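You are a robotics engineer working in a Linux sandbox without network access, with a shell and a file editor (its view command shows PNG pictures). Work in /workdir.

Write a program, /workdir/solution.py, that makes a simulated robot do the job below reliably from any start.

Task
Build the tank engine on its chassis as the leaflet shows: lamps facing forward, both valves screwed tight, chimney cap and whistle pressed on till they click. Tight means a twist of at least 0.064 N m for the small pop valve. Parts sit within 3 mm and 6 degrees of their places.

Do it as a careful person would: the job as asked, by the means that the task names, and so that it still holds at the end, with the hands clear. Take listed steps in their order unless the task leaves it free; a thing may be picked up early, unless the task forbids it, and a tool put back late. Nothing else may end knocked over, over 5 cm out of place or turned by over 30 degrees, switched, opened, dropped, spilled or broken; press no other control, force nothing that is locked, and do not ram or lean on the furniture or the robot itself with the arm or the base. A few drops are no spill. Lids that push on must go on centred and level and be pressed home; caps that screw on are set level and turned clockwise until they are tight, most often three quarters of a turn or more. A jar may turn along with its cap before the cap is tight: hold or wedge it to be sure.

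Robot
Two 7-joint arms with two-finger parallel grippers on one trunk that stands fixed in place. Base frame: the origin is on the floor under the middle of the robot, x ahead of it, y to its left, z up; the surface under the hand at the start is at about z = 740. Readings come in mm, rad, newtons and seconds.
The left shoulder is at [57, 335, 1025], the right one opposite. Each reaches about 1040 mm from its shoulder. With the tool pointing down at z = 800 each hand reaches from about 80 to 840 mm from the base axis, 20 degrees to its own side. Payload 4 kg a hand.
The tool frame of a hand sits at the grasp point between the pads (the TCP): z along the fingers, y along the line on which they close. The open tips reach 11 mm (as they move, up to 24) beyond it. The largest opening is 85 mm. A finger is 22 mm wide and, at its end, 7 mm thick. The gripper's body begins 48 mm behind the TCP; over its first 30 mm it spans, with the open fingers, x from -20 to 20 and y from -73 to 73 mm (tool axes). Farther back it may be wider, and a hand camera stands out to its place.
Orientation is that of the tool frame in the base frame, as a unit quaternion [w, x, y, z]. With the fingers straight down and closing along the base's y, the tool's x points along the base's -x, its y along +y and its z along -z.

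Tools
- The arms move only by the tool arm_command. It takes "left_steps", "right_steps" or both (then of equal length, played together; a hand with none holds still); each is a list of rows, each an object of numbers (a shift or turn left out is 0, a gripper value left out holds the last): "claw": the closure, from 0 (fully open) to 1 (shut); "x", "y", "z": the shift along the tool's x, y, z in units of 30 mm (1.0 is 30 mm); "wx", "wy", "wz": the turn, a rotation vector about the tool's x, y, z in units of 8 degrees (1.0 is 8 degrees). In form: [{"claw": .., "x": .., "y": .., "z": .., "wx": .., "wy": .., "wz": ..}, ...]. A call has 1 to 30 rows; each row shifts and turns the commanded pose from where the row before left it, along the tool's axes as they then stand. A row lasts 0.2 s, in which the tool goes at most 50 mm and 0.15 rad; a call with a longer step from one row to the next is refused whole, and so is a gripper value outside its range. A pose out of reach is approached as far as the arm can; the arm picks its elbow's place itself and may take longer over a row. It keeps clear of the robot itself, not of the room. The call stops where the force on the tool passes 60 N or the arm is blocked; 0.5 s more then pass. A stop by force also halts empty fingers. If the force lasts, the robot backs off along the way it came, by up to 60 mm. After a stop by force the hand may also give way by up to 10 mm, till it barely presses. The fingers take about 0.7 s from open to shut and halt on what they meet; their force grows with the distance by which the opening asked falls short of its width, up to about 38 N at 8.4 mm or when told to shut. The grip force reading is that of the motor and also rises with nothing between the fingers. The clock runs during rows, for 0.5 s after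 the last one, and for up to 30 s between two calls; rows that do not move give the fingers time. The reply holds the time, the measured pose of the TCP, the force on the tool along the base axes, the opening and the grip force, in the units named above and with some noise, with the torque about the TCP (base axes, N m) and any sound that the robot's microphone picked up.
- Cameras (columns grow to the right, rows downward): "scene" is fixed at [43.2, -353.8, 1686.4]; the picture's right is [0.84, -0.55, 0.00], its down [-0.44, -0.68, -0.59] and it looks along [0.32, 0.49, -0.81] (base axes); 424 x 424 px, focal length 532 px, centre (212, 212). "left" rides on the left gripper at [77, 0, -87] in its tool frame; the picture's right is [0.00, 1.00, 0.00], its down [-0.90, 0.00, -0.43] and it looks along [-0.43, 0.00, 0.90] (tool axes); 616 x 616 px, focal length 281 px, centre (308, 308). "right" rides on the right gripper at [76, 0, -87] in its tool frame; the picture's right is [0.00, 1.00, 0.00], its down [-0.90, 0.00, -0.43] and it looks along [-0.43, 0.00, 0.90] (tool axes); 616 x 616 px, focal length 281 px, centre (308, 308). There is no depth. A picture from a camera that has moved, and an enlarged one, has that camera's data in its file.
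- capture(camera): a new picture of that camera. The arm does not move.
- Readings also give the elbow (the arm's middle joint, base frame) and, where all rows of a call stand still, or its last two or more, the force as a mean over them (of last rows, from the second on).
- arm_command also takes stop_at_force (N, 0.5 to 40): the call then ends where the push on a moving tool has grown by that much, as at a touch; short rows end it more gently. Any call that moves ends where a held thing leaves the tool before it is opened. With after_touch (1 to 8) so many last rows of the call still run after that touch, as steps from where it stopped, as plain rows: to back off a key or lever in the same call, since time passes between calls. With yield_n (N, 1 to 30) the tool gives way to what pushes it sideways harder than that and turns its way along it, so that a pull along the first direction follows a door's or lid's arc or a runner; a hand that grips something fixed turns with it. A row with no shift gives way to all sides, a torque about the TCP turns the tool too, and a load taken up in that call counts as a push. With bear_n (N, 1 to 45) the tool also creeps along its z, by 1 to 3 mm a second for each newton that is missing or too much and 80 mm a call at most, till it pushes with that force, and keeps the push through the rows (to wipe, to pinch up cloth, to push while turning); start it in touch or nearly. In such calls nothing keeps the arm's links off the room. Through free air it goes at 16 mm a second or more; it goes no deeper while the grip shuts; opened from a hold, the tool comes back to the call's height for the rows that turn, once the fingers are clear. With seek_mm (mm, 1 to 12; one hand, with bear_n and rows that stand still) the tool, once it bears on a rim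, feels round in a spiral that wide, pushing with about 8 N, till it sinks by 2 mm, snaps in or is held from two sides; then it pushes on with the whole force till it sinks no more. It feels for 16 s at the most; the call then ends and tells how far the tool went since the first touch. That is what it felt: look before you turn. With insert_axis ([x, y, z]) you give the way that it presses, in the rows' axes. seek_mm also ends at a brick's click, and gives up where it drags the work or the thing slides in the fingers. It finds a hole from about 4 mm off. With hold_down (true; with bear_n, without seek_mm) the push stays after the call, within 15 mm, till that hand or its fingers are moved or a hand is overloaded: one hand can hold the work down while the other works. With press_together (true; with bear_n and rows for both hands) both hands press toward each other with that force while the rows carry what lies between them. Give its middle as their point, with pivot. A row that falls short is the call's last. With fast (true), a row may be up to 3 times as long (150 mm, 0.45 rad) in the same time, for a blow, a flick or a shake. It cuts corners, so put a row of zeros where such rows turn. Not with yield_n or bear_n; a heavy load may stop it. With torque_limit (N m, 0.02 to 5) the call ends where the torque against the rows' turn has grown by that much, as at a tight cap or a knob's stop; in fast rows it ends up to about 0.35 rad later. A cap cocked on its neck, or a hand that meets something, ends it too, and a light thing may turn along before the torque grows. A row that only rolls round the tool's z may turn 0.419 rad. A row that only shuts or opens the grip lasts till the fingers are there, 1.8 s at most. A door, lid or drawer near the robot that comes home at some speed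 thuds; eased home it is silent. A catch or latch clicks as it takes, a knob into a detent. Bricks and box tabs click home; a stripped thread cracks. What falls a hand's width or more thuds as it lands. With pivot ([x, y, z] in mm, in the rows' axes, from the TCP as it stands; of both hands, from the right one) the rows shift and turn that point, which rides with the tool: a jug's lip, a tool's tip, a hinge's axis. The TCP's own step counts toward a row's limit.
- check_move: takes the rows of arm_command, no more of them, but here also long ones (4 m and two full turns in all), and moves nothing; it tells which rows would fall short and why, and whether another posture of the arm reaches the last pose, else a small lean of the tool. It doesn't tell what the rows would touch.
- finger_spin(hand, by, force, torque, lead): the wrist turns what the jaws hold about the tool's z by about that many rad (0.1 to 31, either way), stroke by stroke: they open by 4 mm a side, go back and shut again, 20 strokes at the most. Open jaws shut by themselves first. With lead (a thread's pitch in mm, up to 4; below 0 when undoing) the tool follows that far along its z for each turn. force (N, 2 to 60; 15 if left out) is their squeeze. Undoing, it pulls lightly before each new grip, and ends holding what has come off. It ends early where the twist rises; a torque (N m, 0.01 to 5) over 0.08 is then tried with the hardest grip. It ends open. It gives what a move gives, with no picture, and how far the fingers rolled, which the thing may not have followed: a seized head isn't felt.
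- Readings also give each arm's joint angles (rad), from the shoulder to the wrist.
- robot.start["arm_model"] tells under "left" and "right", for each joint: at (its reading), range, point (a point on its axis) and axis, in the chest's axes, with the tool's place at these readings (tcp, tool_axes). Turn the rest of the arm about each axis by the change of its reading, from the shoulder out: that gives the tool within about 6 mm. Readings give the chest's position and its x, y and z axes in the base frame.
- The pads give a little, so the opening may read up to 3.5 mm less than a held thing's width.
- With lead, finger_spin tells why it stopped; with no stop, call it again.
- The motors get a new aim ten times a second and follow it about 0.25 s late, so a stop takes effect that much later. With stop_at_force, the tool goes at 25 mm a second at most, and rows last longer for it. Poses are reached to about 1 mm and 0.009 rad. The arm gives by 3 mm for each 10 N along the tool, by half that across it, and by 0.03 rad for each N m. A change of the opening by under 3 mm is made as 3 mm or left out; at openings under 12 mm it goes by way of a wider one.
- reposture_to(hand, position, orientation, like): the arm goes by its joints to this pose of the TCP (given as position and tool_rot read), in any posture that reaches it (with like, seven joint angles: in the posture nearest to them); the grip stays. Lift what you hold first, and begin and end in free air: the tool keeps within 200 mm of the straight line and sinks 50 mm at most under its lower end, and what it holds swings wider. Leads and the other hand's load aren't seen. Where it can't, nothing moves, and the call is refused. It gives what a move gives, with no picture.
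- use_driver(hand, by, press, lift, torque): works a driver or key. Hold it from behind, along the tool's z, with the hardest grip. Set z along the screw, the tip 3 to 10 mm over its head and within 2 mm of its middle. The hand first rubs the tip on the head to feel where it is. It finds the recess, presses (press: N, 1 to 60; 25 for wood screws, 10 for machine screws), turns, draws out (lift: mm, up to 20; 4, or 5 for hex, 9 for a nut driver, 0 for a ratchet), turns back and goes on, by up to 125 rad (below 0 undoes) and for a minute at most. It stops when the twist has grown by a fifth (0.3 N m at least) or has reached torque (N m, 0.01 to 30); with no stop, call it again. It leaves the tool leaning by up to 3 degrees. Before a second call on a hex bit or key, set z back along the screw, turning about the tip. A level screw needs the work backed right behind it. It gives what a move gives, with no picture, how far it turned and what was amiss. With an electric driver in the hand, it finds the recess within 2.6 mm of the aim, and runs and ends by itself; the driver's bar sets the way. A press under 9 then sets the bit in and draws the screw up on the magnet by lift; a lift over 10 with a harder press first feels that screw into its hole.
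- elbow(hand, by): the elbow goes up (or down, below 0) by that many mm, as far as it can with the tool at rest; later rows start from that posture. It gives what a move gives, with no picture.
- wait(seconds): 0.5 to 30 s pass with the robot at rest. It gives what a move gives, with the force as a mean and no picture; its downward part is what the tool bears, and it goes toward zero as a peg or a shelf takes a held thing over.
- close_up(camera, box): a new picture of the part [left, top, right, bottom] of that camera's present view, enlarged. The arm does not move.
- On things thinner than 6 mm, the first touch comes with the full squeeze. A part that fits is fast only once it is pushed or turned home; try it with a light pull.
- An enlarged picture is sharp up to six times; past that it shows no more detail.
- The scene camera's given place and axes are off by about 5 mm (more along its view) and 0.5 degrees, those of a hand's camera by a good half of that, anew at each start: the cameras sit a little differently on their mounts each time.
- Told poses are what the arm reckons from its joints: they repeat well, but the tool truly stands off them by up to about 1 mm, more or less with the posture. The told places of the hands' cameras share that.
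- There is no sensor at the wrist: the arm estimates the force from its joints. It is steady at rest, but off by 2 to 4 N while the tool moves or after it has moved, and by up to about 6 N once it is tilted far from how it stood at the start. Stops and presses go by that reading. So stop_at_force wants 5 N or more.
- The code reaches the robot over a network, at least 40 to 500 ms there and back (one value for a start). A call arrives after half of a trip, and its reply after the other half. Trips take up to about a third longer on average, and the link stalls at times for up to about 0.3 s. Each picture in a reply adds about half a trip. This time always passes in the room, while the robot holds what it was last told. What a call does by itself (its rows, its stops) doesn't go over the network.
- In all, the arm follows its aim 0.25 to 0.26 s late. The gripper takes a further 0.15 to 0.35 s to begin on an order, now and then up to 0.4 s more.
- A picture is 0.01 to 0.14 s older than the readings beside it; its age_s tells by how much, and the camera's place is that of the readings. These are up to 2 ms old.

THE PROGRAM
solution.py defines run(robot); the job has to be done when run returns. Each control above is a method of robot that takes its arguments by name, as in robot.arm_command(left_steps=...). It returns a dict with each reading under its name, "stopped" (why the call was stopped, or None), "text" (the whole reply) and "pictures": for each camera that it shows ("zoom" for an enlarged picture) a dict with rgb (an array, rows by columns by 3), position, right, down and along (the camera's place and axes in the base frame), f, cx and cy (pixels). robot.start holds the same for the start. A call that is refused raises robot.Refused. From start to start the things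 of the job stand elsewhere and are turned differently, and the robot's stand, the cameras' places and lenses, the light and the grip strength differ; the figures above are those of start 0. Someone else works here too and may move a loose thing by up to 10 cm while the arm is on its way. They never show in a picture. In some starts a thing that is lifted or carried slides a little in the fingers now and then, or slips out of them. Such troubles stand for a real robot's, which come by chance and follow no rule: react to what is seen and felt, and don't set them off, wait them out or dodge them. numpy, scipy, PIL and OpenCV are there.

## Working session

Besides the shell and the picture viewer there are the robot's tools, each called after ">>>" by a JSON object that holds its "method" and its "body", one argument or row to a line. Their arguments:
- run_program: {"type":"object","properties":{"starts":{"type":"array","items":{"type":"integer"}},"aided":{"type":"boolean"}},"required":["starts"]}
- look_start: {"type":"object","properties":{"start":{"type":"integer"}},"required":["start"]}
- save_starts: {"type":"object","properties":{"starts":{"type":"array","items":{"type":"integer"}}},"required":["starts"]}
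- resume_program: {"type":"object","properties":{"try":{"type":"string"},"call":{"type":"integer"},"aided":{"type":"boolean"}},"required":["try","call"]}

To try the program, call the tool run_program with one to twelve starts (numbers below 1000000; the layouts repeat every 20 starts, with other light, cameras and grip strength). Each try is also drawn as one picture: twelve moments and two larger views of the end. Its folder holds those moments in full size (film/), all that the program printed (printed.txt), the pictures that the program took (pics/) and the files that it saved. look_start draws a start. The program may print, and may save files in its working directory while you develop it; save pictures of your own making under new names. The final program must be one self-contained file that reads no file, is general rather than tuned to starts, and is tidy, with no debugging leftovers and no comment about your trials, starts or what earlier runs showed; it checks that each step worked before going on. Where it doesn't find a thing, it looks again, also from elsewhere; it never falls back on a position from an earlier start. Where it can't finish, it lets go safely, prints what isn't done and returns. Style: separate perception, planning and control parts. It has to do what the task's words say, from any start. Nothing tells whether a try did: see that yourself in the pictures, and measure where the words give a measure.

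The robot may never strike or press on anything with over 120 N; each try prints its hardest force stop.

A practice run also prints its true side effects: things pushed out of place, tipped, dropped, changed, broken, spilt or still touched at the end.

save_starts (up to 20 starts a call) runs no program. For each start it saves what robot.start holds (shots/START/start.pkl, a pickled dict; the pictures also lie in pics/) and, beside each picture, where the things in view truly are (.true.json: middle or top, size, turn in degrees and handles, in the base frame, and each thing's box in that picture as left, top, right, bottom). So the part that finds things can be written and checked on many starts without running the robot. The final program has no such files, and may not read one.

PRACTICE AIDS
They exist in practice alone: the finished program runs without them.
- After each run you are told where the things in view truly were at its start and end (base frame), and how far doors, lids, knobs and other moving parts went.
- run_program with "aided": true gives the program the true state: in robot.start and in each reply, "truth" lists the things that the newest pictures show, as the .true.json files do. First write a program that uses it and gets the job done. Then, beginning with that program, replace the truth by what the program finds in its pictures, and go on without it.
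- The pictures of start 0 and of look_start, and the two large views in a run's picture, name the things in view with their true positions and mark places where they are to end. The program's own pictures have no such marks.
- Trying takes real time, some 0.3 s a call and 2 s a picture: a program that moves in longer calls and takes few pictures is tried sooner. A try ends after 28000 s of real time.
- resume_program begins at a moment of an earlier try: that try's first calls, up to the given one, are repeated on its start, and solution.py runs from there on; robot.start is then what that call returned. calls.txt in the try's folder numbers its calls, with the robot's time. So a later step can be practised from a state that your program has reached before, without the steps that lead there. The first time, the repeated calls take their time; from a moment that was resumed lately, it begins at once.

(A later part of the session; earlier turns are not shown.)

```bash
cd /workdir && cat src/f_job.py
```

```text
# ======================================================================================
# The job
# ======================================================================================

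SNUG = 0.09         # the twist in N m at which spinning a valve down ends
CLICK_FORCE = 40.0
STAGE_TRIES = 24


def corners_of(thing):
    return apply(thing.pose, thing.kind.mesh.corners)


class Scout:
    """Takes the cameras round and keeps the scene up to date."""

    def __init__(self, rig):
        self.rig, self.scene = rig, rig.scene
        self.rounds = 0
        self.followed = Counter()       # how many leads to each kind have been looked at closely
        self.unsure = []        # spots that need a new look

    def view(self, spot, half, distance=300.0, slant=0.0, headings=range(0, 360, 30)):
        """A view of what is within `half` of the spot, from the easiest heading, as a list of one, or of none if no arm gets there."""
        tools = np.array([viewpoint(spot, heading, slant, distance) for heading in headings])
        tools[:, 2, 3] += self.scene.heights(margin=2).lift_for(hand_points(FULL_GAP), tools, 20)
        arm = self.rig.take_up(tools, FULL_GAP)
        return [arm.look(half and spot + rectangle(half, half, 0, half), 0)] if arm else []

    def circle(self, spot, half, distance):
        """Views of a spot from three sides, other ones each time."""
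        self.rounds += 1
        return [view for k in range(3) for view in
                self.view(spot, half, distance, -22, 43 * self.rounds + 120 * k + np.array([0, -20, 20, -40, 40]))]

    def close_views(self, thing):
        return self.circle(thing.middle, thing.kind.mesh.radius + 35, 185 + 1.3 * thing.kind.mesh.radius)

    def sweep(self, zone, slant):
        """Views that cover a zone (x0, y0, x1, y1) and overlap by half."""
        xs, ys = (np.linspace(low + 100, high - 100, math.ceil((high - low - 200) / step) + 1)
                  for low, high, step in zip(zone[:2], zone[2:], (195, 135)))
        return [view for k, y in enumerate(ys) for x in xs[::(-1) ** k]
                for view in self.view(np.array([x, y, BOARD_TOP]), 140, slant=slant)]

    def find_bench(self):
        """Finds the board, the chassis on it and the leaflet behind, and calibrates the cameras."""
        scene, views, leaflet = self.scene, [], None
        for spots in ([(450, 450), (450, 200), (450, -50)], [(350, -300), (560, 50), (560, 350), (350, 600)]):
            for spot in spots:
                views += self.view(np.array([*spot, TABLE_TOP]), None, 430, headings=(60, 90, 120, 240, 270, 300))
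            scene.board = find_sheet(BOARD, views, (), (480, 120), (200, 330))
            if scene.board:
                centre = scene.board.pose[:2, 3]
                find_things(scene, views, [] if scene.things else [CHASSIS], np.concatenate([centre - (100, 220), centre + (100, 220)]), bar=0.65)
                leaflet = find_sheet(CARD, views, scene.bodies(), centre + (240, 0), (77, 220))
                if leaflet and scene.things:
                    break
        if not scene.things:
            raise Setback('the chassis was not found')
        scene.chassis = scene.things[0]
        scene.things += [leaflet] if leaflet else []
        for k, arm in enumerate(sorted(self.rig.arms.values(), key=lambda arm: arm.parked)):
            self.calibrate(arm, k == 0)
            for view in views:
                if view.tints is arm.camera.tints:
                    view.set_mount(arm.mount)
        scene.board.pose = fit_sheet(BOARD, scene.board.pose, views, scene.bodies()).pose

    def calibrate(self, arm, first):
        """Finds how the camera sits on the hand from four views of the chassis. The second arm adopts the first one's frame."""
        chassis, views, front = self.scene.chassis, [], (110, 0, FOOTPLATE)
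        spot = apply(chassis.pose, front)
        tools = np.array([tool_pose(spot + Z * 75, yaw) for yaw in range(0, 360, 10)])
        rolls = arm_shape(arm.side, tools)[2]
        self.rig.claim(arm)
        for k, roll in enumerate(np.copysign(1, arm.roll) * np.array([135, 45, -45, -135])):
            with contextlib.suppress(OutOfReach):
                self.rig.travel(arm, raised(tools[np.argmin(abs(rolls - roll))], 70 * (k % 2)), FULL_GAP)
                views.append(arm.look(spot + rectangle(70, 70, 0, 70), 0))
        if len(views) > 1:
            level = shift(*chassis.pose[:2, 3], BOARD_TOP) @ turn(Z, yaw_of(chassis.pose))
            known = looseness(level, (6, 6, 0.4), (0.15, 0.15, 2))
            seen = fit(CHASSIS.mesh, level, views, known, (), (9, 7, 5, 3, 2, 1.2), mount=np.eye(4)).pose
            if first:
                chassis.pose = seen
            arm.offset, arm.mount = apply(chassis.pose, front) - apply(seen, front), views[0].mount
            arm.aim = shift(*arm.offset) @ arm.aim

    def search(self, views, zone, tumbled):
        """Looks in the views for what is missing, and follows the leads with close views."""
        scene, followed = self.scene, []
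        self.doubt(views)
        for lead in find_things(scene, views, scene.missing(), zone, tumbled):
            kind, spot = lead.thing.kind, lead.thing.middle
            before = [np.linalg.norm(other.middle - spot) for other in followed if other.kind is kind]
            if kind in scene.missing() and len(before) < 3 and min(before, default=np.inf) > 25:
                followed.append(lead.thing)
                bar = max(0.72 - 0.03 * self.followed[kind], 0.62)
                find_things(scene, self.close_views(lead.thing), [kind], square(spot, 20 + kind.mesh.radius), tumbled, bar)
                self.followed[kind] += 1

    def survey(self, needed):
        """Sweeps the board, then again from other sides and further out, until none of the needed kinds is missing."""
        scene = self.scene
        for margin, slant in [(28, 0), (28, -20), (120, 12)]:
            half = BOARD.mesh.high[:2] + margin
            zone = np.concatenate([scene.board.pose[:2, 3] - half, scene.board.pose[:2, 3] + half])
            self.search(self.sweep(zone, slant), zone, slant != 0 or any(thing.lost for thing in scene.things))
            if not set(needed) & set(scene.missing()):
                break

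    def doubt(self, views):
        """Marks as lost the things that the views should show but do not, and the parts that have left their seats.

        A part that sits right vouches for the one under it, which it may hide.
        """
        scene = self.scene
        evidence = [Evidence(view, scene.known()) for view in views]
        for thing in sorted(scene.known(scene.board), key=lambda thing: -thing.pose[2, 3]):
            inside = [item for item in evidence if item.view.within(item.view.project(thing.middle)[0], 15)]
            if thing.seat:
                if not scene.seated_on(thing):
                    self.audit(thing, inside)
            elif inside and thing.kind is not CARD and not thing.lost:
                known = looseness(thing.pose, 1.2, 1.5, pivot=thing.middle)
                found = fit(thing.kind.mesh, thing.pose, [item.view for item in inside], known, scene.bodies(thing), (2.5, 1.5))
                if found.shown > 60 and presence(thing.kind, found, inside) < (0.8 if 35 < thing.kind.mesh.radius < 150 else 0.58):
                    scene.lose(thing)

    def recheck(self, spot):
        """Looks round a spot and finds anew whatever is no longer where it was."""
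        self.search(self.circle(np.array([*spot[:2], BOARD_TOP + 20]), 160, 330), square(spot, 150), True)

    def confirm(self, thing, views, again=False):
        """Measures a loose thing closely, or makes sure again that it has not moved. It is lost if the views should show it and do not."""
        scene, kind = self.scene, thing.kind
        if sum(len(expected_edges(view, *thing.body, scene.bodies(thing)).points) for view in views) < 60:
            return
        evidence = [Evidence(view, scene.known(thing)) for view in views]
        sighting = sighted(kind, thing.pose, evidence, scene, rough=False)
        if not again or sighting.merit < 0.85:
            sighting = max(sighting, sighted(kind, thing.pose, evidence, scene), key=lambda rival: rival.merit + 0.05 * (rival is sighting))
            sighting = best_reading(sighting, evidence, scene, thing.fallen, 0.06)
        if sighting.merit < 0.6 or sighting.merit < 1 and any(rival.merit > sighting.merit + 0.25 for rival in nearby(thing, evidence, scene)):
            scene.lose(thing)
            raise Setback(f'the {kind.name} is not where it was', thing.middle)
        T = sighting.thing.pose
        known = lying_loose(kind, T, 1.5, levelled(kind, T, scene) is not None)
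        thing.pose = fit(kind.mesh, T, views, known, scene.bodies(thing), (1.5, 1)).pose

    def gauge(self, arm, view):
        """Measures how the held thing sits in the fingers.

        One picture tells little about distance. So the thing keeps its expected height, unless it is seen to have slid or swung.
        """
        load, tool = arm.load, arm.tool
        kind, held, others, pads = load.thing.kind, tool @ load.expected, self.scene.bodies(load.thing), apply(tool, [0, 0, 15])

        def fitted(T, shifts, swings, reaches):
            known = looseness(T, shifts, 1e3, pivot=pads) + looseness(T, (1e3, 0.4, 1e3), (0.7, swings, 0.7), tool[:3, :3], pads)
            return fit(kind.mesh, T, [view], with_symmetry(kind, T, known), others, reaches)

        best = still = fitted(held, (0.4, 0.4, 0.15), 2.5, (3, 2, 1))
        shifted = np.linalg.norm(apply(still.pose @ inverse(held), pads) - pads) > 1.6
        if shifted or still.support < 0.55:
            for drop, angle in itertools.product((0, 6), (0, -14, 14)):
                found = fitted(shift(*pads - Z * drop) @ turn(tool[:3, 1], angle) @ shift(*-pads) @ held, (1, 1, 3), 5, (6, 3, 2, 1))
                margin = 0.04 if best is not still else -0.03 if shifted else 0.1
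                best = found if found.support > best.support + margin and found.shown > 0.6 * still.shown else best
        load.thing.pose, load.pose = best.pose, inverse(tool) @ best.pose
        load.expected = load.expected if best is still else load.pose

    def seen_place(self, seat, views):
        """Where the views show a seat to be, and whether its part is gone. The scene follows an engine that has slid."""
        scene, base = self.scene, self.scene.holder(seat.on)
        known = looseness(base.pose, (2, 2, 0.2), (0.1, 0.1, 0.4), pivot=scene.place_of(seat)[:3, 3])
        found = fit(base.kind.mesh, base.pose, views, with_symmetry(base.kind, base.pose, known), scene.bodies(base), (3, 2, 1))
        slid = (apply(found.pose, seat.at) - apply(base.pose, seat.at)) * [1, 1, 0]
        if found.shown > 100 and found.support > 0.45 and np.linalg.norm(slid) > 1.5:
            scene.shift(scene.chassis, shift(*slid - unit(slid)) @ scene.chassis.pose)
        return found.pose @ shift(*seat.at), found.shown > 80 and found.support < 0.22

    def line_up(self, arm, seat):
        """Measures the held part and its place in one picture; gives the tool pose at which the two meet."""
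        thing, place = arm.load.thing, self.scene.place_of(seat)
        thing.pose = arm.tool @ arm.load.pose
        view = arm.look(np.concatenate([corners_of(thing), apply(place, thing.kind.mesh.corners * [1, 1, 0])]), 20)
        self.gauge(arm, view)
        place, gone = self.seen_place(seat, [view])
        if gone:
            raise Setback(f'the {seat.on} is not as it should be', place[:3, 3])
        return nearest_match(thing.kind, thing.pose, place) @ inverse(arm.load.pose)

    def measure(self, thing, views, place):
        """Fits a part that stands on or over its place on the engine."""
        kind, fits = thing.kind, []
        for angle in (0, 30) if kind is VALVE else (0,):
            T = nearest_match(kind, thing.pose, place) @ turn(Z, angle)
            known = looseness(T, (1, 1, 3), (2, 2, 20 if kind is VALVE else 3), pivot=apply(T, kind.mesh.middle))
            fits.append(fit(kind.mesh, T, views, with_symmetry(kind, T, known), self.scene.bodies(thing), (4, 2.5, 1.5)))
        return max(fits, key=lambda found: found.support)

    def astray(self, thing, evidence):
        """Whether the pictures show enough of a part's seat to tell that it is not on it."""
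        views, seat = [item.view for item in evidence], thing.seat
        place = self.seen_place(seat, views)[0]
        found = self.measure(thing, views, raised(place, 0 if thing.fast else 2))
        place = raised(place, 0 if thing.fast else np.clip(found.pose[2, 3] - place[2, 3], 0, seat.drop or 2))
        return found.shown > 60 and (presence(thing.kind, found, evidence) < 0.6 or not is_at(thing.kind, found.pose, place, 4, 5.5))

    def audit(self, thing, evidence):
        """Makes sure that a part sits on its seat. Where the pictures speak against it, close views decide."""
        scene = self.scene
        if evidence and self.astray(thing, evidence):
            if self.astray(thing, [Evidence(view, scene.known()) for view in self.close_views(thing)]):
                print(f'The {thing.seat.name} is not on its seat.')
                scene.lose(thing)
                self.unsure.append(thing.middle)

    def verify(self, arm, thing):
        self.audit(thing, [Evidence(arm.look(corners_of(thing), 25), self.scene.known())])

    def inspect(self):
        """Looks the engine over from all sides."""
        for x in (110, -100):
            self.doubt(self.circle(apply(self.scene.chassis.pose, (x, 0, FOOTPLATE + 40)), 125, 300))


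class Builder:
    """Works through the leaflet."""

    def __init__(self, robot):
        self.scene = Scene()
        self.rig = Rig(robot, self.scene)
        self.scout = Scout(self.rig)
        self.surveyed = self.inspected = False

    def take(self, arm, move):
        """Looks at a loose part from just above, lowers the fingers round it, looks again and grips it."""
        rig, thing, planned = self.rig, move.thing, move.thing.pose
        grip, gap, name = inverse(planned) @ move.take.tool, opening(move.width, move.take.play), thing.kind.name
        rig.travel(arm, rig.above(arm, move.take.tool, 45, gap), gap)
        self.scout.confirm(thing, [arm.look(corners_of(thing), 20)])
        if not is_at(thing.kind, thing.pose, planned, 4, 7):
            raise Setback(f'the {name} lies otherwise than it seemed')
        planned = nearest_match(thing.kind, planned, thing.pose)
        if arm.sink(planned @ grip) and arm.tool[2, 3] > (planned @ grip)[2, 3] + 1.5:
            raise Setback(f'the fingers met something on their way to the {name}', thing.middle)
        self.scout.confirm(thing, [arm.look(corners_of(thing), 20)], again=True)
        if not is_at(thing.kind, thing.pose, planned, 3, 5):
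            raise Setback(f'the {name} has moved', thing.middle)
        offset = difference(inverse(arm.tool) @ nearest_match(thing.kind, planned, thing.pose) @ grip, np.eye(4))
        arm.set_gap(move.width - SQUEEZE)
        if not -5.5 < arm.gap - move.width < 2.5:
            arm.set_gap(gap)
            raise Setback(f'the fingers did not close on the {name}', thing.middle)
        held = nudged(np.eye(4), offset * [1, 0, 1, 0, 1, 0]) @ inverse(grip)
        arm.load = Load(thing, held, held, move.width, thing.pose)

    def release(self, arm, play):
        load, arm.load = arm.load, None
        arm.set_gap(opening(load.width, play))
        self.rig.withdraw(arm)

    def set_down(self, arm, target, play):
        """Lowers the held part at a free place until it touches, and lets go."""
        thing = arm.load.thing
        self.rig.carry(arm, self.rig.above(arm, target @ inverse(arm.load.pose), 15))
        thing.pose = arm.tool @ arm.load.pose
        self.scout.gauge(arm, arm.look(corners_of(thing)))
        goal = nearest_match(thing.kind, thing.pose, target) @ inverse(arm.load.pose)
        arm.sink(raised(goal, 4), 9, 7)
        thing.pose = arm.tool @ arm.load.pose
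        self.release(arm, play)

    def insert(self, arm, seat, goal):
        """Lowers the held part into its seat and tells whether it has gone in.

        Where it meets the rim, it tries a little nearer and farther as the camera sees it, which is where the eye errs most.
        """
        allowed = seat.depth - 1.7 if seat.joint == 'screw' else min(max(3.5, seat.drop + 1.2), seat.depth - 2)
        slack = 5 + (seat.depth + 2 if seat.joint == 'screw' else allowed)
        away, gap = unit(goal[:3, :3] @ (20 * Z - CAMERA_SPOT) * [1, 1, 0]), arm.gap
        if seat.berth:
            arm.sink(shift(*seat.berth * self.scene.chassis.pose[:3, 0]) @ raised(goal, seat.depth + 9))
        for step in (0, -1.2, 1.2):
            arm.sink(shift(*step * away + Z * (seat.depth + 3)) @ goal, seat.depth + 8, slack)
            short = arm.tool[2, 3] - goal[2, 3]
            print('  PUT', seat.name, (arm.tool[:3, 3] - goal[:3, 3]).round(1))
            if short < allowed:
                return True
            if short > seat.depth + 4 or abs(arm.gap - gap) > 1:
                break
            away *= np.copysign(1, short - seat.depth + 0.5) if step == 0 else 1
            arm.move([raised(arm.aim, seat.depth + 13 - short)])
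        return False

    def put(self, arm, seat, move):
        """Lines the held part up with its seat, lowers it until it is felt to be in, and lets go."""
        rig, thing, goal = self.rig, arm.load.thing, move.leave.tool
        for _ in range(3):
            for _ in range(3):
                rig.carry(arm, rig.above(arm, goal, seat.depth + HOVER))
                planned, goal = goal, self.scout.line_up(arm, seat)
                if clearance(move.target.others, raised(goal, seat.drop), move.width, opening(move.width, move.leave.play)) < -1.5:
                    raise Setback(f'the {thing.kind.name} has shifted in the fingers')
                if close(goal, planned, 5, 4):
                    break
            if self.insert(arm, seat, goal):
                self.scene.put(thing, seat)
                self.release(arm, move.leave.play)
                return self.scout.verify(arm, thing)
        thing.fallen = True
        raise Setback(f'the {seat.name} does not go into its place', goal[:3, 3])

    def over(self, thing, height, gap):
        """Brings a hand over a part on the engine, its fingers across the engine and their tips so high over the seat."""
        place = self.scene.place_of(thing.seat)
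        spot, yaw = place[:3, 3] + Z * (height + finger_tip(gap)), yaw_of(self.scene.chassis.pose)
        arm = self.rig.take_up([tool_pose(spot, yaw + angle) for angle in (0, 180)], gap)
        if not arm:
            raise Setback(f'no arm gets to the {thing.seat.name}')
        return arm

    def sight(self, arm, thing):
        """The pose of a part on the engine that is under the hand."""
        found = self.scout.measure(thing, [arm.look(corners_of(thing), 15)], thing.pose)
        if found.support < 0.35:
            self.scene.lose(thing)
            raise Setback(f'the {thing.kind.name} is not on its seat', thing.middle)
        return found.pose

    def tighten(self, thing):
        """Spins a valve down onto its seat, then turns it with the hardest grip until it stays behind the hand."""
        arm, floor = self.over(thing, 55, opening(VALVE_FLATS, 5)), self.scene.place_of(thing.seat)[2, 3]
        thing.pose = self.sight(arm, thing)
        height = floor + 13.5 + finger_tip(VALVE_FLATS)
        if arm.sink(tool_pose([*thing.pose[:2, 3], height], yaw_of(arm.aim @ DOWN))):
            raise Setback('the fingers met something on their way to the valve', thing.middle)
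        for _ in range(5):
            seated = arm.spin(31, SNUG, 1.0)
            grip = tool_pose([*thing.pose[:2, 3], height], yaw_of(arm.aim @ DOWN))
            arm.move([grip @ turn(Z, angle) for angle in np.linspace(0, np.clip(arm.roll, -120, 0) - arm.roll, 4)])
            thing.pose = self.sight(arm, thing)
            print('  SPIN', seated, round(thing.pose[2, 3] - floor, 1))
            if seated and thing.pose[2, 3] < floor + 2.2:
                break
        else:
            self.scene.lose(thing)
            raise Setback('the valve does not go down', thing.middle)
        yaw = yaw_of(arm.aim @ DOWN)
        arm.move([tool_pose([*thing.pose[:2, 3], height], yaw + (yaw_of(thing.pose) - yaw) % 60 - 30)])
        arm.set_gap(VALVE_FLATS - SQUEEZE)
        lags = []
        while len(lags) < 16 and not thing.fast:
            thing.pose = self.sight(arm, thing)
            lags.append(yaw_of(thing.pose) - yaw_of(arm.tool @ DOWN))
            thing.fast = (lags[-1] - lags[0] + 30) % 60 - 30 > 2.5
            if not thing.fast:
                arm.send([arm.aim @ turn(Z, 3.5)])
        print('  LAGS', ((np.array(lags) - lags[0] + 30) % 60 - 30).round(1), arm.gap)
        arm.set_gap(opening(VALVE_FLATS, 5))
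        self.rig.withdraw(arm)

    def press(self, thing):
        """Presses a part home with the shut fingertips."""
        crown, link = CROWNS[thing.kind], self.rig.link
        arm = self.over(thing, crown + 48, 45)
        thing.pose = self.sight(arm, thing)
        arm.set_gap(0)
        home, clicks = self.scene.place_of(thing.seat)[2, 3] + crown + finger_tip(0), link.clicks
        arm.sink(pose(arm.aim[:3, :3], [*thing.pose[:2, 3], home + 8]), 13, 10)
        short = arm.bear(CLICK_FORCE) - home
        thing.presses += abs(short) < 2.8
        thing.fast = abs(short) < 2.8 and (link.clicks > clicks or thing.presses > 1)
        print('  PRESS', thing.fast, link.clicks - clicks, round(short, 1))
        arm.set_gap(45)
        self.scout.verify(arm, thing)

    def advance(self, seat):
        """Takes one step toward having a part fast on this seat."""
        scene, rig, self.inspected = self.scene, self.rig, False
        if scene.holder(seat.name):
            return (self.tighten if seat.joint == 'screw' else self.press)(scene.holder(seat.name))
        if scene.chassis.lost or not scene.loose(seat.kind):
            return self.scout.survey([CHASSIS, seat.kind])
        move = next_move(scene, seat)
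        if not move:
            raise Setback(f'no grip is free for the {seat.name}', scene.loose(seat.kind)[0].middle)
        arm = rig.arms[move.side]
        rig.claim(arm)
        rig.rehearse(arm, move.take.tool, move.leave.tool)
        stopover = move.leave.tool @ inverse(move.take.tool) @ move.thing.pose
        self.take(arm, move)
        if np.allclose(move.target.pose, raised(scene.place_of(seat), seat.drop)):
            return self.put(arm, seat, move)
        move.thing.stopovers += 1
        self.set_down(arm, stopover, move.leave.play)

    def put_back(self):
        for arm in self.rig.arms.values():
            if arm.load:
                self.set_down(arm, arm.load.source, PLAY)

    def undone(self):
        return [seat for seat in LEAFLET if not (self.scene.holder(seat.name) and self.scene.holder(seat.name).fast)]

    def step(self):
        """Does what is due next."""
        scout = self.scout
        self.put_back()
        if not self.scene.chassis:
            scout.find_bench()
        elif not self.surveyed:
            self.surveyed = True
            scout.survey(LOOSE_KINDS)
        elif scout.unsure:
            scout.recheck(scout.unsure.pop())
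        elif self.undone():
            self.advance(self.undone()[0])
        else:
            scout.inspect()
            self.inspected = True

    def build(self):
        """Goes on until the engine is built and looked over, or until one stage has used up its tries."""
        tries = Counter()
        while self.undone() or not self.inspected:
            stage = self.undone()[0].name if self.undone() else 'last look'
            tries[stage] += 1
            if tries[stage] > (STAGE_TRIES if self.scene.chassis else 3):
                break
            try:
                self.step()
            except Setback as setback:
                print(f'{stage}: {setback}')
                self.scout.unsure += [] if setback.spot is None else [setback.spot]

    def leave(self):
        """Lets go of anything still held and takes the hands away."""
        with contextlib.suppress(Setback):
            self.put_back()
        for arm in self.rig.arms.values():
            with contextlib.suppress(Setback):
                self.rig.park(arm)


def run(robot):
    builder = Builder(robot)
    try:
        builder.build()
    finally:
        builder.leave()
    undone = ', '.join(seat.name for seat in builder.undone())
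    print(f'Not done: {undone}.' if undone else 'The engine is built.')
```

```bash
cd /workdir && cat dev/trace.py && cat src/d_planning.py
```

```text
import pickle, time, traceback, sys, io
np.set_printoptions(precision=1,suppress=True,linewidth=200)
KINDS={k.name:k for k in LOOSE_KINDS+(CHASSIS,BOARD,CARD)}
MESHNAME={id(k.mesh):n for n,k in KINDS.items()}
LOG=[]; CALLS=[0]; PICS=[0]; TXT=open('trace.txt','w'); VIEWS={}; FINDS=[]
_print=print
def log(*a): _print(*a,file=TXT,flush=True)
def print(*a,**k):
    log('**',*a); t=' '.join(map(str,a))
    if t.startswith(('Not done','The engine','Traceback')): _print('#%d'%CALLS[0],t[:60] if t[0]=='N' else t[-600:])
    elif not t.startswith((' ','find')) and SAID[t]<1 and len(SAID)<9: _print('#%d'%CALLS[0],t[:110])
    if not t.startswith((' ','find')): SAID[t]+=1
SAID=Counter()
class Enough(BaseException): pass
def v1(v,n=1): return '['+' '.join('%.*f'%(n,x) for x in v)+']'
_call=Link.call
def call(self,control,**a):
    try: r=_call(self,control,**a); CALLS[0]+=1
    except Setback as e: log('   refused',str(e)[:300],{k:v for k,v in a.items() if not k.endswith('steps')}); raise
    if control in('arm_command','finger_spin','reposture_to','wait'):
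        side='right' if 'right_steps' in a or a.get('hand')=='right' else 'left'
        rows=a.get(side+'_steps',[])
        log('   #%d %s %s n%d'%(CALLS[0],control[:4],side[0],len(rows)),' '.join('%s=%s'%(k[:4],v1(v) if k=='like' else v) for k,v in a.items() if not k.endswith('_steps') and k not in('insert_axis','hand','position','orientation')),'t%.0f'%r['time_s'],v1(r[side+'_position']),'F',v1(r[side+'_wrist_force'],0),'q'+v1(r[side+'_joint angles'])*(len(rows)>5 and len(a)==1 or not rows),'g',r[side+'_finger_gap'],r[side+'_grasp_force'],(r['stopped'] or '').replace('the force on the tool changed by as much as was asked','TOUCH').replace('stopped in ','').replace(' (%s hand)'%side,'').split('; the c')[0][:160],{k:str(v)[:200] for k,v in r.items() if not k.startswith(('left_','right_','chest','left joints','right joints','stopped')) and k not in('text','time_s','stopped','pictures','truth')} or '')
    if control=='check_move' and any('fall short' in k for k in r): log('   #%d check'%CALLS[0],[str(v)[:260] for k,v in r.items() if 'fall short' in k])
    return r
Link.call=call
_look=Arm.look
def look(self,*a,**k):
    v=_look(self,*a,**k); v.call=PICS[0]; PICS[0]+=1; v.tool=self.tool; v.gap=self.gap; v.side=self.side
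    VIEWS[v.call]=dict(tool=v.tool,gap=v.gap,mount=v.mount,side=v.side,offset=self.offset,by=traceback.extract_stack()[-2].name); return v
Arm.look=look
_fit=fit
def fit(mesh,start,views,known,others=(),reaches=(4,2,1),mount=None):
    r=_fit(mesh,start,views,known,others,reaches,mount); by=traceback.extract_stack()[-2].name
    if by!='sighted':
        name=MESHNAME.get(id(mesh),'?'); d=difference(r.pose,start)
        LOG.append(dict(name=name,start=start,known=known,others=[(MESHNAME.get(id(m),'?'),T) for m,T in others],reaches=reaches,pose=r.pose,support=r.support,shown=r.shown,views=[v.call for v in views],by=by))
        if by not in('doubt','seen_place') or r.support<.35 or traceback.extract_stack()[-3].name=='line_up': log('  fit[%d] %s %s'%(len(LOG)-1,by,name),[v.call for v in views],'at',v1(r.pose[:3,3]),'d',v1(d[:3]),v1(np.degrees(d[3:])),'sup %.2f n%d'%(r.support,r.shown),'' if mount is None else ('mount',v1(difference(views[0].mount,np.eye(4))*[1,1,1,57.3,57.3,57.3],2)))
    return r
_reading=best_reading
def best_reading(s,evidence,*a,**k):
    r=_reading(s,evidence,*a,**k); T=r.thing.pose
    log('  read',r.thing.kind.name,v1(T[:3,3]),'yaw %.0f tilt %.0f'%(yaw_of(T),angle_between(T[:3,2],Z)),'s%.2f g%.2f m%.2f'%r[1:],'' if r is s else 'FLIP from m%.2f'%s.merit); return r
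_sighted=sighted
def sighted(kind,T,evidence,scene,rough=True):
    r=_sighted(kind,T,evidence,scene,rough)
    if not rough: log('  fine',kind.name,'s%.2f g%.2f m%.2f'%r[1:])
    return r
_presence=presence
def presence(kind,found,evidence):
    r=_presence(kind,found,evidence); by=traceback.extract_stack()[-2].name
    if by!='doubt' or r<.75: log('  pres',by,kind.name,'%.2f'%r)
    return r
_find=find_things
def find_things(scene,views,wanted,zone,tumbled=False,bar=.78):
    k=dict(bar=bar)
    t0=time.process_time(); before=dump_scene(scene); old=list(scene.known()); r=_find(scene,views,wanted,zone,tumbled,**k)
    FINDS.append(dict(scene=before,views=[v.call for v in views],wanted=[w.name for w in wanted],zone=zone,tumbled=tumbled,k=k,after=dump_scene(scene),mounts=[v.mount for v in views]))
    left=[w.name for w in wanted]; [left.remove(t.kind.name) for t in scene.known() if t not in old]
    (print if left else log)('find[%d]'%(len(FINDS)-1),'views',[v.call for v in views[:1]+views[-1:]],'of %d'%len(wanted),'NOT',left,'leads',[(l.thing.kind.name,v1(l.thing.middle,0),round(l.merit,2)) for l in r[:3]],'%.0fs'%(time.process_time()-t0)); return r
_next=next_move
def next_move(s,seat):
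    t0=time.process_time(); mv=_next(s,seat)
    if mv:
        d=lambda T:'yaw %.0f lean %.0f'%(yaw_of(swing(T[:3,2],-Z)@T@DOWN),angle_between(T[:3,2],-Z)); g=inverse(mv.thing.pose)@mv.take.tool
        log('  plan %s %s cost %.0f w %.1f take[%.0f p%.1f %s] leave[%.0f p%.1f %s] tip %s to %s %.1fs'%(mv.thing.kind.name,mv.side,mv.cost,mv.width,mv.take.cost,mv.take.play,d(mv.take.tool),mv.leave.cost,mv.leave.play,d(mv.leave.tool),v1(apply(g,[0,0,finger_tip(mv.width)])),v1(mv.target.centre,0),time.process_time()-t0))
    return mv
STATES=[]
def dump_scene(s): return dict(things=[(t.kind.name,t.pose,t.seat and t.seat.name,t.fast,t.lost,t.stopovers,t.presses,t.fallen) for t in s.things],board=s.board and s.board.pose,refused=list(s.refused))
def load_scene(d,s=None):
    s=s or Scene(); seats={x.name:x for x in LEAFLET}
    s.things=[Thing(KINDS[n],T,seats.get(x),*(r[:3]+[0]+r[3:] if len(r)==4 else r)) for n,T,x,*r in d['things']]; s.board=None if d['board'] is None else Thing(BOARD,d['board'])
    s.chassis=next((t for t in s.things if t.kind is CHASSIS),None); s.refused=list(d['refused']); return s
def dump_state(b,name):
    return dict(name=name,scene=dump_scene(b.scene),unsure=list(b.scout.unsure),arms={s:(a.aim,a.mount,a.lens,a.roll_sign,a.camera.f,list(a.camera.tints),a.load and (b.scene.things.index(a.load.thing),a.load.pose,a.load.expected,a.load.width,a.load.source),a.offset,None) for s,a in b.rig.arms.items()},
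      calls=CALLS[0],pics=PICS[0],readings={k:v for k,v in b.rig.link.readings.items() if k not in('pictures','truth')})
def load_state(robot,st):
    class R: start=dict(robot.start if 'arm_model' in robot.start else {},**st['readings']) | dict(pictures={s:dict(rgb=np.zeros((616,616,3),'u1'),f=st['arms'][s][4],cx=308,cy=308,right=X,down=Y,along=Z,position=X) for s in SHOULDERS})
    b=Builder(R); b.rig.link.robot=robot; load_scene(st['scene'],b.scene); b.scout.unsure=list(st['unsure']); b.surveyed=True
    for s,a in b.rig.arms.items():
        a.aim,a.mount,a.lens,a.roll_sign,_,a.camera.tints,l,a.offset,_=st['arms'][s]; a.load=l and Load(b.scene.things[l[0]],*l[1:])
    CALLS[0]=st['calls']; return b
def mark(b,name):
    STATES.append(dump_state(b,name)); log('== [%d] %s  call %d'%(len(STATES)-1,name,CALLS[0])); save()
def save(): pickle.dump(dict(log=LOG,states=STATES,views=VIEWS,finds=FINDS),open('trace.pkl','wb'))
_advance=Builder.advance
def advance(self,seat):
    mark(self,seat.name)
    if self.rig.link.readings['time_s']>1900 or sum(s['name']==seat.name for s in STATES)>8: print('Not done: dev limit at',seat.name); raise Enough
    return _advance(self,seat)
Builder.advance=advance
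_recheck=Scout.recheck
_run=run
def guarded(f,*a):
    try: f(*a)
    except Enough: pass
    except Exception: print(traceback.format_exc()[-1500:])
    save(); log('cpu %.0f'%time.process_time())
def run(robot): guarded(_run,robot)


# ======================================================================================
# Planning
# ======================================================================================

SHOULDERS = {'left': np.array([57.0, 335.0, 1025.0]), 'right': np.array([57.0, -335.0, 1025.0])}
UPPER_ARM, FOREARM, WRIST_TO_TCP = 421.0, 314.0, 309.4
PARKED = {'left': (-0.84, 0.3, 0, 1.39, 0, 1.45), 'right': (-0.69, 0.11, 0, 1.64, 0, 1.39)}      # the first six joints, in rad
CAMERA_SPOT = np.array([77.0, 0.0, -87.0])
PLAY = 4.0          # room at each side of a part between the fingers when they are set to take or leave it
STOPOVER_COST, EASY, AWKWARD = 25.0, 150.0, 260.0       # costs of moves
STRAY = 100.0       # how far someone else may move a loose thing
HOVER = 30.0        # a held part is measured this far above the first touch with its place


def arm_shape(side, tools):
    """For an array of tool poses: the reach to the wrist, the bend of the wrist and the roll of the last joint."""
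    outward = 1 if side == 'left' else -1
    line = tools[..., :3, 3] - WRIST_TO_TCP * tools[..., :3, 2] - SHOULDERS[side]
    reach, way = np.linalg.norm(line, axis=-1), unit(line)
    along = np.minimum((reach ** 2 + UPPER_ARM ** 2 - FOREARM ** 2) / (2 * reach), UPPER_ARM - 1)
    swivel = np.radians(np.clip(14 - 0.5 * outward * np.degrees(np.arctan2(way[..., 1], way[..., 0])), 0, 45))[..., None]
    across = unit(np.cross(Z, way))
    lift = np.cos(swivel) * np.cross(way, across) + np.sin(swivel) * outward * across
    forearm = unit(line - along[..., None] * way - np.sqrt(UPPER_ARM ** 2 - along ** 2)[..., None] * lift)
    x, y, z = np.moveaxis(np.einsum('...i,...ij->...j', forearm, tools[..., :3, :3]), -1, 0)
    return reach, np.degrees(np.arccos(np.clip(z, -1, 1))), np.degrees(np.arctan2(-y, x))


def strain(side, tools):
    """A cost for how awkward tool poses are for an arm; infinite where it surely cannot take them."""
    reach, bend, roll = arm_shape(side, tools)
    lean = np.degrees(np.arccos(np.clip(-tools[..., 2, 2], -1, 1)))
    spread = np.linalg.norm((tools[..., :3, 3] - WRIST_TO_TCP * tools[..., :3, 2] - SHOULDERS[side])[..., :2], axis=-1)
    cost = 0.15 * lean + 0.25 * np.maximum(lean - 45, 0) + 0.02 * abs(roll) + 0.5 * np.maximum(abs(roll) - 140, 0) \
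        + 0.4 * np.maximum(reach - 670, 0) + 0.2 * np.maximum(350 - reach, 0) + 0.12 * np.maximum(300 - spread, 0) \
        + 1.0 * np.maximum(bend - 100, 0) + 1.0 * np.maximum(35 - bend, 0)
    return np.where((reach > 722) | (reach < 270) | (spread < 120) | (bend > 115) | (bend < 15) | (lean > 92) | (abs(roll) > 168), np.inf, cost)


class Chain:
    """The joints of an arm."""

    def __init__(self, model, chest):
        self.zero, self.limits, self.chest = np.array(model['at']), np.array(model['range']).T, chest
        self.joints, self.tool = list(zip(np.array(model['axis']), np.array(model['point']))), pose(np.array(model['tool_axes']), model['tcp'])

    def tools(self, angles):
        """The tool's pose for each row of joint angles."""
        result = self.chest
        for (axis, point), change in zip(self.joints, (angles - self.zero).T):
            turns = np.tile(np.eye(4), (len(change), 1, 1))
            turns[:, :3, :3] = Rotation.from_rotvec(change[:, None] * unit(axis)).as_matrix()
            result = result @ shift(*point) @ turns @ shift(*-point)
        return result @ self.tool


def way_by_joints(chain, start, end, heights, points, random):
    """Joint angles, short steps apart, that lead to the end with the hand high over everything and in front of the robot."""
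    ways = []
    for spread in np.linspace(0, 1, 150):
        via = np.clip((start + end) / 2 + spread * random.normal(size=7) * [0.8, 0.6, 0.8, 0.6, 1, 1, 0], *chain.limits * 0.95)
        path = np.concatenate([np.linspace(start, via, 13)[1:], np.linspace(via, end, 13)[1:]])
        tools, length = chain.tools(path), abs(via - start).max() + abs(end - via).max()
        spots = tools[:, :3, 3]
        outside = np.maximum(np.maximum((230, -800, 0) - spots, spots - (680, 850, 1550)), 0).sum(1)
        ways.append((3 * heights.lift_for(points, tools, 70).sum() + outside.sum() + 60 * length, path, length))
    _, path, length = min(ways, key=lambda way: way[0])
    stride = 12 if length < 1 else 6 if length < 2.4 else 4 if length < 4 else 3
    return path[stride - 1::stride]


def tool_pose(position, yaw, lean=0.0):
    """The tool pointing down, turned by yaw, and leaning about its y so that the camera comes over the TCP."""
    return shift(*position) @ turn(Z, yaw) @ DOWN @ turn(Y, -lean)


def viewpoint(spot, heading, slant, distance):
    """The tool pose at which the camera is so far from a spot and looks at it along the tool, slanting toward the heading."""
    return tool_pose(spot, heading, slant) @ shift(*(-CAMERA_SPOT - Z * distance))


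def blend(start, end, fractions, long_way=False):
    """Poses between two: the tool's z swings straight, while it turns about the vertical the short or the long way."""
    tilts = [rotation_vector(swing(-Z, T[:3, 2])[:3, :3]) for T in (start, end)]
    yaws = [yaw_of(swing(T[:3, 2], -Z) @ T @ DOWN) for T in (start, end)]
    change = (yaws[1] - yaws[0] + 180) % 360 - 180
    change -= 360 * np.sign(change) * long_way
    t = np.asarray(fractions, float)[:, None]
    turns = Rotation.from_rotvec(tilts[0] * (1 - t) + tilts[1] * t) * Rotation.from_rotvec(np.radians(yaws[0] + change * t) * Z)
    return np.array([pose(R @ DOWN[:3, :3], p) for R, p in zip(turns.as_matrix(), start[:3, 3] * (1 - t) + end[:3, 3] * t)])


@lru_cache(maxsize=None)
def hand_planes(inner, outer):
    """The planes of one finger's pieces and of the hand's body, as an array of pieces by six sides by (normal, offset)."""
    pieces, planes = hand_pieces(inner, outer), []
    for skin in pieces[:3] + pieces[6:]:
        mesh = Mesh(skin)
        planes.append(np.column_stack([mesh.normals, mesh.offsets])[[0, 4, 5, 6, 7, 8]])
    return np.array(planes, np.float32)


@lru_cache(maxsize=None)
def hand_mesh(inner, outer):
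    return Mesh(*hand_pieces(inner, outer))


@lru_cache(maxsize=None)
def hand_corners(width):
    """The corners of the hand as it opens from a part of this width, each with a one appended."""
    corners = hand_mesh(width, opening(width)).corners
    corners = corners[ConvexHull(corners).vertices]
    return np.column_stack([corners, np.ones(len(corners))])


def clearance(points, tool, inner, outer):
    """The room between the hand and the nearest of the points, up to 6 mm; below zero if one lies inside."""
    local = (points - tool[:3, 3].astype(np.float32)) @ tool[:3, :3].astype(np.float32)
    local[:, 1] = abs(local[:, 1])
    local = local[(local[:, 2] < 31) & (local[:, 1] < 80) & ((abs(local[:, 0]) < 26) | (local[:, 2] < -44))]
    if not len(local):
        return 6.0
    planes = hand_planes(inner, outer)
    gaps = planes[..., :3].reshape(-1, 3) @ local.T - planes[..., 3].reshape(-1, 1)
    return min(6.0, float(gaps.reshape(len(planes), 6, -1).max(1).min()))


def cloud(bodies, centre, overhangs=True):
    """Points on the bodies round a centre, closer together near it. What lies under an overhang counts as taken."""
    points = [np.zeros((0, 3))]
    for mesh, T in bodies:
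< truncated lines 233-352 >
...(cv2.MORPH_ELLIPSE, (size, size)))

    def spots(self):
        return self.CORNER + self.CELL * (np.moveaxis(np.indices(self.SHAPE), 0, -1) + 0.5)

    def index(self, points):
        cells = np.clip((points[..., :2] - self.CORNER) / self.CELL, 0, np.array(self.SHAPE) - 1).astype(int)
        return cells[..., 0], cells[..., 1]

    def at(self, points):
        return self.cells[self.index(points)]

    def lift_for(self, points, tools, room):
        """How far each tool pose must rise for the points, given in the tool frame, to pass with so much room."""
        placed = np.einsum('nij,mj->nmi', tools[:, :3, :3], points) + tools[:, None, :3, 3]
        return np.maximum((self.at(placed) + room - placed[..., 2]).max(1), 0)


def hand_points(gap):
    return hand_mesh(round(gap), round(gap)).surface(14.0)[0]


def levels_over(path, heights, points):
    """Heights for the poses of a way that clear everything in one arch without steep slopes."""
    level = path[:, 2, 3] + heights.lift_for(points, path, 16)
    top = level.argmax()
    level = np.concatenate([np.maximum.accumulate(level[:top]), np.maximum.accumulate(level[top:][::-1])[::-1]])
    return (level[None] - 0.7 * np.linalg.norm(path[:, None, :2, 3] - path[None, :, :2, 3], axis=2)).max(1)


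def route(side, start, end, roll, heights, points):
    """Ways for the tool from start to end, as lists of legs: straight up, across over everything, straight down.

    They bow out forward where the wrist would come too near the shoulder.
    The way on which the last joint, now at `roll`, keeps further from its stops comes first. The other counts if it may be possible.
    """
    ways = []
    for long_way in (False, True):
        path = blend(start, end, np.linspace(0, 1, 41), long_way)
        path[:, 2, 3] = levels_over(path, heights, points)
        wrists = path[:, :3, 3] - WRIST_TO_TCP * path[:, :3, 2] - SHOULDERS[side]
        cramped = np.sqrt(np.maximum(320 ** 2 - wrists[:, 2] ** 2, 150 ** 2)) - np.linalg.norm(wrists[:, :2], axis=1)
        if cramped[8:-8].max() > 0:
            path[:, 0, 3] += min(cramped[8:-8].max(), 200) * np.sin(np.linspace(0, np.pi, 41)) ** 0.7
            path[:, 2, 3] = levels_over(path, heights, points)
        rolls = np.unwrap(arm_shape(side, path)[2], period=360)
        rolls += 360 * round((roll - rolls[0]) / 360)
        ways.append((abs(rolls[-1]), [[path[0]], list(path[1:]), [end]]))
    ways.sort(key=lambda way: way[0])
    return [legs for final_roll, legs in ways if final_roll < 200 or legs is ways[0][1]]


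Grips = namedtuple('Grips', 'poses widths costs')


@lru_cache(maxsize=None)
def grips(kind):
    """The ways to hold a part, as tool poses in its frame, with a cost for how poorly each holds."""
    found, heft = [], max(0.3, kind.mesh.radius / 120)
    for pinch in kind.pinches:
        axis, half = np.eye(3)[pinch.axis], np.array(pinch.half, float) * (1 - np.eye(3)[pinch.axis])
        ticks = [np.linspace(-h, h, int(min(h * 1.4, 40)) * 2 + 1) for h in half]
        patch = np.stack(np.meshgrid(*ticks), -1).reshape(-1, 3) + pinch.middle
        size = min(2 * np.linalg.norm(half), 16)
        signs = (1, -1) if kind.folds == 1 or pinch.axis == 2 else (1,)
        leans = [0] if kind.folds == 0 and pinch.axis == 2 else range(0, 360, 15)
        for sign, lean in itertools.product(signs, leans):
            z = apply(turn(axis, lean), X if pinch.axis == 2 else -Z)
            axes = np.column_stack([np.cross(sign * axis, z), sign * axis, z])
            flat = (patch - pinch.middle) @ axes
            span = flat[:, 0].max() + 8
            for aside in np.linspace(-span, span, 2 * min(int(span / 2.5), 9) + 1):
                column = np.flatnonzero(abs(flat[:, 0] - aside) <= 10.5)
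                for bite in (3, 4.5, 6, 7, 8, 10, 12.5, 15, 18, 22, 27) if len(column) else ():
                    tip = flat[column, 2].min() + bite
                    held = column[flat[column, 2] <= tip]
                    inset = np.minimum(tip - flat[held, 2], 11 - abs(flat[held, 0] - aside)).max()
                    extent = np.linalg.norm(np.ptp(flat[held], axis=0))
                    lever = (patch[held].mean(0) - kind.mesh.middle) * [1, 1, 0.15]
                    cost = pinch.penalty + 0.9 * max(size - extent, 0) + 1.4 * max(7 - inset, 0) ** 2 + heft * np.linalg.norm(lever) \
                        + 0.1 * abs(bite - 15) + 0.2 * max(abs(aside) - span + 16, 0) * (abs(aside) > 1)
                    origin = pinch.middle + axes @ [aside, 0, tip - finger_tip(pinch.width)]
                    if inset >= 2.5:
                        found.append((pose(axes, origin), round(pinch.width, 1), cost))
    return Grips(*map(np.array, zip(*found)))


def spins(kind, step=15):
    """The turns about its z after which a part is as it was."""
    return np.array([turn(Z, angle) for angle in range(0, 360, 360 // kind.folds if kind.folds else step)])


def nearest_match(kind, T, place):
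    """The pose that is as good as the place for this kind of part and needs the least turn from T."""
    if kind.folds == 0:
        return pose(swing(T[:3, 2], place[:3, 2])[:3, :3] @ T[:3, :3], place[:3, 3])
    return max(place @ spins(kind), key=lambda match: np.trace(match[:3, :3].T @ T[:3, :3]))


def close(T, other, shift_limit, turn_limit):
    error = difference(T, other)
    return np.linalg.norm(error[:3]) < shift_limit and math.degrees(np.linalg.norm(error[3:])) < turn_limit


def is_at(kind, T, place, shift_limit=3.0, turn_limit=5.0):
    return close(T, nearest_match(kind, T, place), shift_limit, turn_limit)


def opening(width, play=PLAY):
    return min(round(width + 2 * play, 1), FULL_GAP)


Hold = namedtuple('Hold', 'cost tool play')


class Site:
    """A pose at which a thing is to be taken or left, with what is in the hand's way there."""

    def __init__(self, scene, thing, T, ignored=()):
        self.scene, self.thing, self.kind, self.ignored = scene, thing, thing.kind, ignored
        self.pose, self.poses = T, T @ spins(thing.kind)
        self.centre = apply(T, self.kind.mesh.middle)
        self.floors = {}

    @cached_property
    def others(self):
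        rim = self.scene.rim()
        return np.concatenate([cloud(self.scene.bodies(self.thing, *self.ignored), self.centre),
                               rim[np.linalg.norm(rim - self.centre, axis=1) < 200].astype(np.float32)])

    @cached_property
    def own(self):
        return [cloud([(self.kind.mesh, self.pose)], self.centre, overhangs) for overhangs in (False, True)]

    def floor_costs(self, side):
        """For each grip and each turn of the part, the share of the cost that is quick to reckon."""
        if side not in self.floors:
            options = grips(self.kind)
            upward = np.einsum('sj,gjk->gsk', self.poses[:, 2], options.poses)
            lowest = np.zeros(upward.shape[:2])
            for width in np.unique(options.widths):
                rows = options.widths == width
                lowest[rows] = (upward[rows] @ hand_corners(width).T).min(-1)
            ground = TABLE_TOP if self.scene.inset(self.centre) < 50 else BOARD_TOP
            rows, columns = np.nonzero((upward[..., 2] < 0.035) & (lowest > ground + 0.9))
            tools = self.poses[columns] @ options.poses[rows]
            slant = np.degrees(np.arccos(tools[:, 2, :3] @ unit(CAMERA_SPOT - 20 * Z)))
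            costs = strain(side, tools) + 0.7 * np.maximum(slant - 58, 0)
            for other_side, tool in self.scene.refused:
                if other_side == side and np.linalg.norm(tool[:3, 3] - self.centre) < self.kind.mesh.radius + 30:
                    costs[np.einsum('nij,ij->n', tools[:, :3, :3], tool[:3, :3]) > 2.8] = np.inf
            self.floors[side] = np.full(lowest.shape, np.inf)
            self.floors[side][rows, columns] = costs
        return self.floors[side]

    def blind(self, tool):
        """Whether something stands between the camera, raised for a look, and the part's foot."""
        eye, foot = apply(tool, CAMERA_SPOT) + Z * (HOVER + 8), self.centre - Z * 0.2 * self.kind.mesh.high[2]
        way, offsets = unit(eye - foot), self.others[::3] - foot
        along = offsets @ way
        beside = np.linalg.norm(offsets - along[:, None] * way, axis=1)
        return bool(((beside < 5) & (along > self.kind.mesh.radius * 0.7) & (along < np.linalg.norm(eye - foot))
                     & (np.linalg.norm(offsets[:, :2], axis=1) > 14)).any())

    def headroom(self, tool, width):
        """The room between the hand and the board or the table."""
        corners = hand_corners(width) @ tool[:3].T
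        return (corners[:, 2] - self.scene.ground(corners)).min()

    def best_hold(self, grip, width, floor, limit=np.inf):
        """The cheapest turn of the part for this grip, or None."""
        best = None
        for index in np.argsort(floor):
            if floor[index] >= limit:
                break
            tool = self.poses[index] @ grip
            headroom = self.headroom(tool, width)
            for play, extra in [(PLAY, 0), (2.5, 4)] if headroom > 0.9 else ():
                room = clearance(self.others, tool, width, opening(width, play))
                cost = floor[index] + extra + 3.5 * max(4.5 - room, 0) ** 1.5 + 3 * max(2.5 - headroom, 0)
                if room > 0.7 and cost < limit and clearance(self.own[1], tool, *[opening(width, play)] * 2) > 0.7:
                    cost += 12 * self.blind(tool)
                    if cost < limit:
                        best, limit = Hold(cost, tool, play), cost
                if room > 3 or room < -2:
                    break
        return best

    def fits(self, grip, width):
        """Whether the shut fingers meet the part with their pads alone."""
        return clearance(self.own[0], self.pose @ grip, width + 1.5, width + 1.5) > -0.1


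Move = namedtuple('Move', 'cost thing side width take leave target')


def lower_bounds(source, target, side):
    return grips(source.kind).costs + source.floor_costs(side).min(1) + target.floor_costs(side).min(1)


def best_move(source, target, limit, budget=1200):
    """The cheapest way for one of the arms to take a part at one site and leave it at another, or None."""
    options, best = grips(source.kind), None
    queue = [(bound, side, i) for side in SHOULDERS for i, bound in enumerate(lower_bounds(source, target, side)) if bound < limit]
    queue.sort()
    thinned = queue[:budget // 2] + queue[budget // 2::max(1, 2 * len(queue) // budget)]
    for bound, side, i in thinned:
        if bound >= limit - 1:
            break
        grip, width = options.poses[i], options.widths[i]
        here, there = source.floor_costs(side)[i], target.floor_costs(side)[i]
        take = source.best_hold(grip, width, here, limit - options.costs[i] - there.min())
        leave = take and source.fits(grip, width) and target.best_hold(grip, width, there, limit - options.costs[i] - take.cost)
        if leave:
            limit = options.costs[i] + take.cost + leave.cost
            best = Move(limit, source.thing, side, width, take, leave, target)
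    return best


def free_spots(scene, thing, count=3):
    """Roomy spots on the board, well apart, that are not far from the thing or from the engine."""
    heights = scene.heights(thing)
    spots = heights.spots()
    room = cv2.distanceTransform((heights.cells < BOARD_TOP + 1).astype(np.uint8), cv2.DIST_L2, 5) * heights.CELL
    radius = np.linalg.norm(thing.kind.mesh.high[:2] - thing.kind.mesh.middle[:2])
    worth = np.minimum(room - radius, 60) - 0.03 * (np.linalg.norm(spots - thing.middle[:2], axis=-1)
                                                    + np.linalg.norm(spots - scene.chassis.middle[:2], axis=-1))
    worth[(room < radius + 8) | (scene.inset(spots) < radius + 25)] = -np.inf
    result = []
    while len(result) < count and np.isfinite(worth.max()):
        result.append(spots[np.unravel_index(worth.argmax(), worth.shape)])
        worth[np.linalg.norm(spots - result[-1], axis=-1) < 90] = -np.inf
    return result


def stopovers(scene, thing):
    """Sites at which a thing could be set down on its way: upright, or lying as it does or on another side."""
    kind = thing.kind
    upright = kind.standing and thing.pose[2, 2] > 0.8
    for spot in free_spots(scene, thing):
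        for R in [np.eye(3)] if upright else rests(kind):
            if R[2, 2] > -0.5:
                T = pose(R, -R @ kind.mesh.middle)
                T[2, 3] -= footing(kind, T)
                span = 360 if R[2, 2] < 0.5 else 360 // kind.folds if kind.folds else 1
                for yaw in range(0, span, 45):
                    yield Site(scene, thing, shift(*spot, BOARD_TOP) @ turn(Z, yaw) @ T)


def move_toward(scene, seat, limit):
    """The cheapest move of a part to a seat or to a stopover on its way there, or None."""
    best = None
    pairs = [(Site(scene, thing, thing.pose), Site(scene, thing, shift(z=seat.drop) @ scene.place_of(seat)))
             for thing in scene.loose(seat.kind)]
    for source, target in pairs:
        move = best_move(source, target, limit)
        if move:
            best, limit = move, move.cost
    for source, target in pairs if limit > STOPOVER_COST + 20 else ():
        bounds = [(sum(min(lower_bounds(a, b, side).min() for side in SHOULDERS) for a, b in [(source, site), (site, target)]), site)
                  for site in stopovers(scene, source.thing)]
        for bound, site in sorted(bounds, key=lambda pair: pair[0])[:8]:
            toll = STOPOVER_COST * (1 + source.thing.stopovers)
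            second = bound + toll < limit and best_move(site, target, limit - toll, 400)
            first = second and best_move(source, site, limit - toll - second.cost, 800)
            if first:
                best, limit = first, first.cost + second.cost + toll
    return best


def gap_between(first, second):
    skins = [apply(thing.pose, thing.kind.mesh.surface(6.0)[0]) for thing in (first, second)]
    return cKDTree(skins[0]).query(skins[1])[0].min()


def clearing_move(scene, things):
    """A move that takes a close neighbour of one of these things out of the way, or None."""
    neighbours = [other for kind in LOOSE_KINDS if kind.pinches for other in scene.loose(kind) if other.stopovers < 2]
    pairs = [(gap_between(thing, other), other) for thing in things for other in neighbours if other is not thing]
    for gap, other in sorted(pairs, key=lambda pair: pair[0])[:3]:
        source = Site(scene, other, other.pose)
        moves = [best_move(source, site, EASY, 300) for site in itertools.islice(stopovers(scene, other), 6 if gap < 45 else 0)]
        if any(moves):
            return min(filter(None, moves), key=lambda move: move.cost)
    return None


def next_move(scene, seat):
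    """What to do next toward filling a seat, or None."""
    return move_toward(scene, seat, EASY) or move_toward(scene, seat, AWKWARD) or clearing_move(scene, scene.loose(seat.kind))
```

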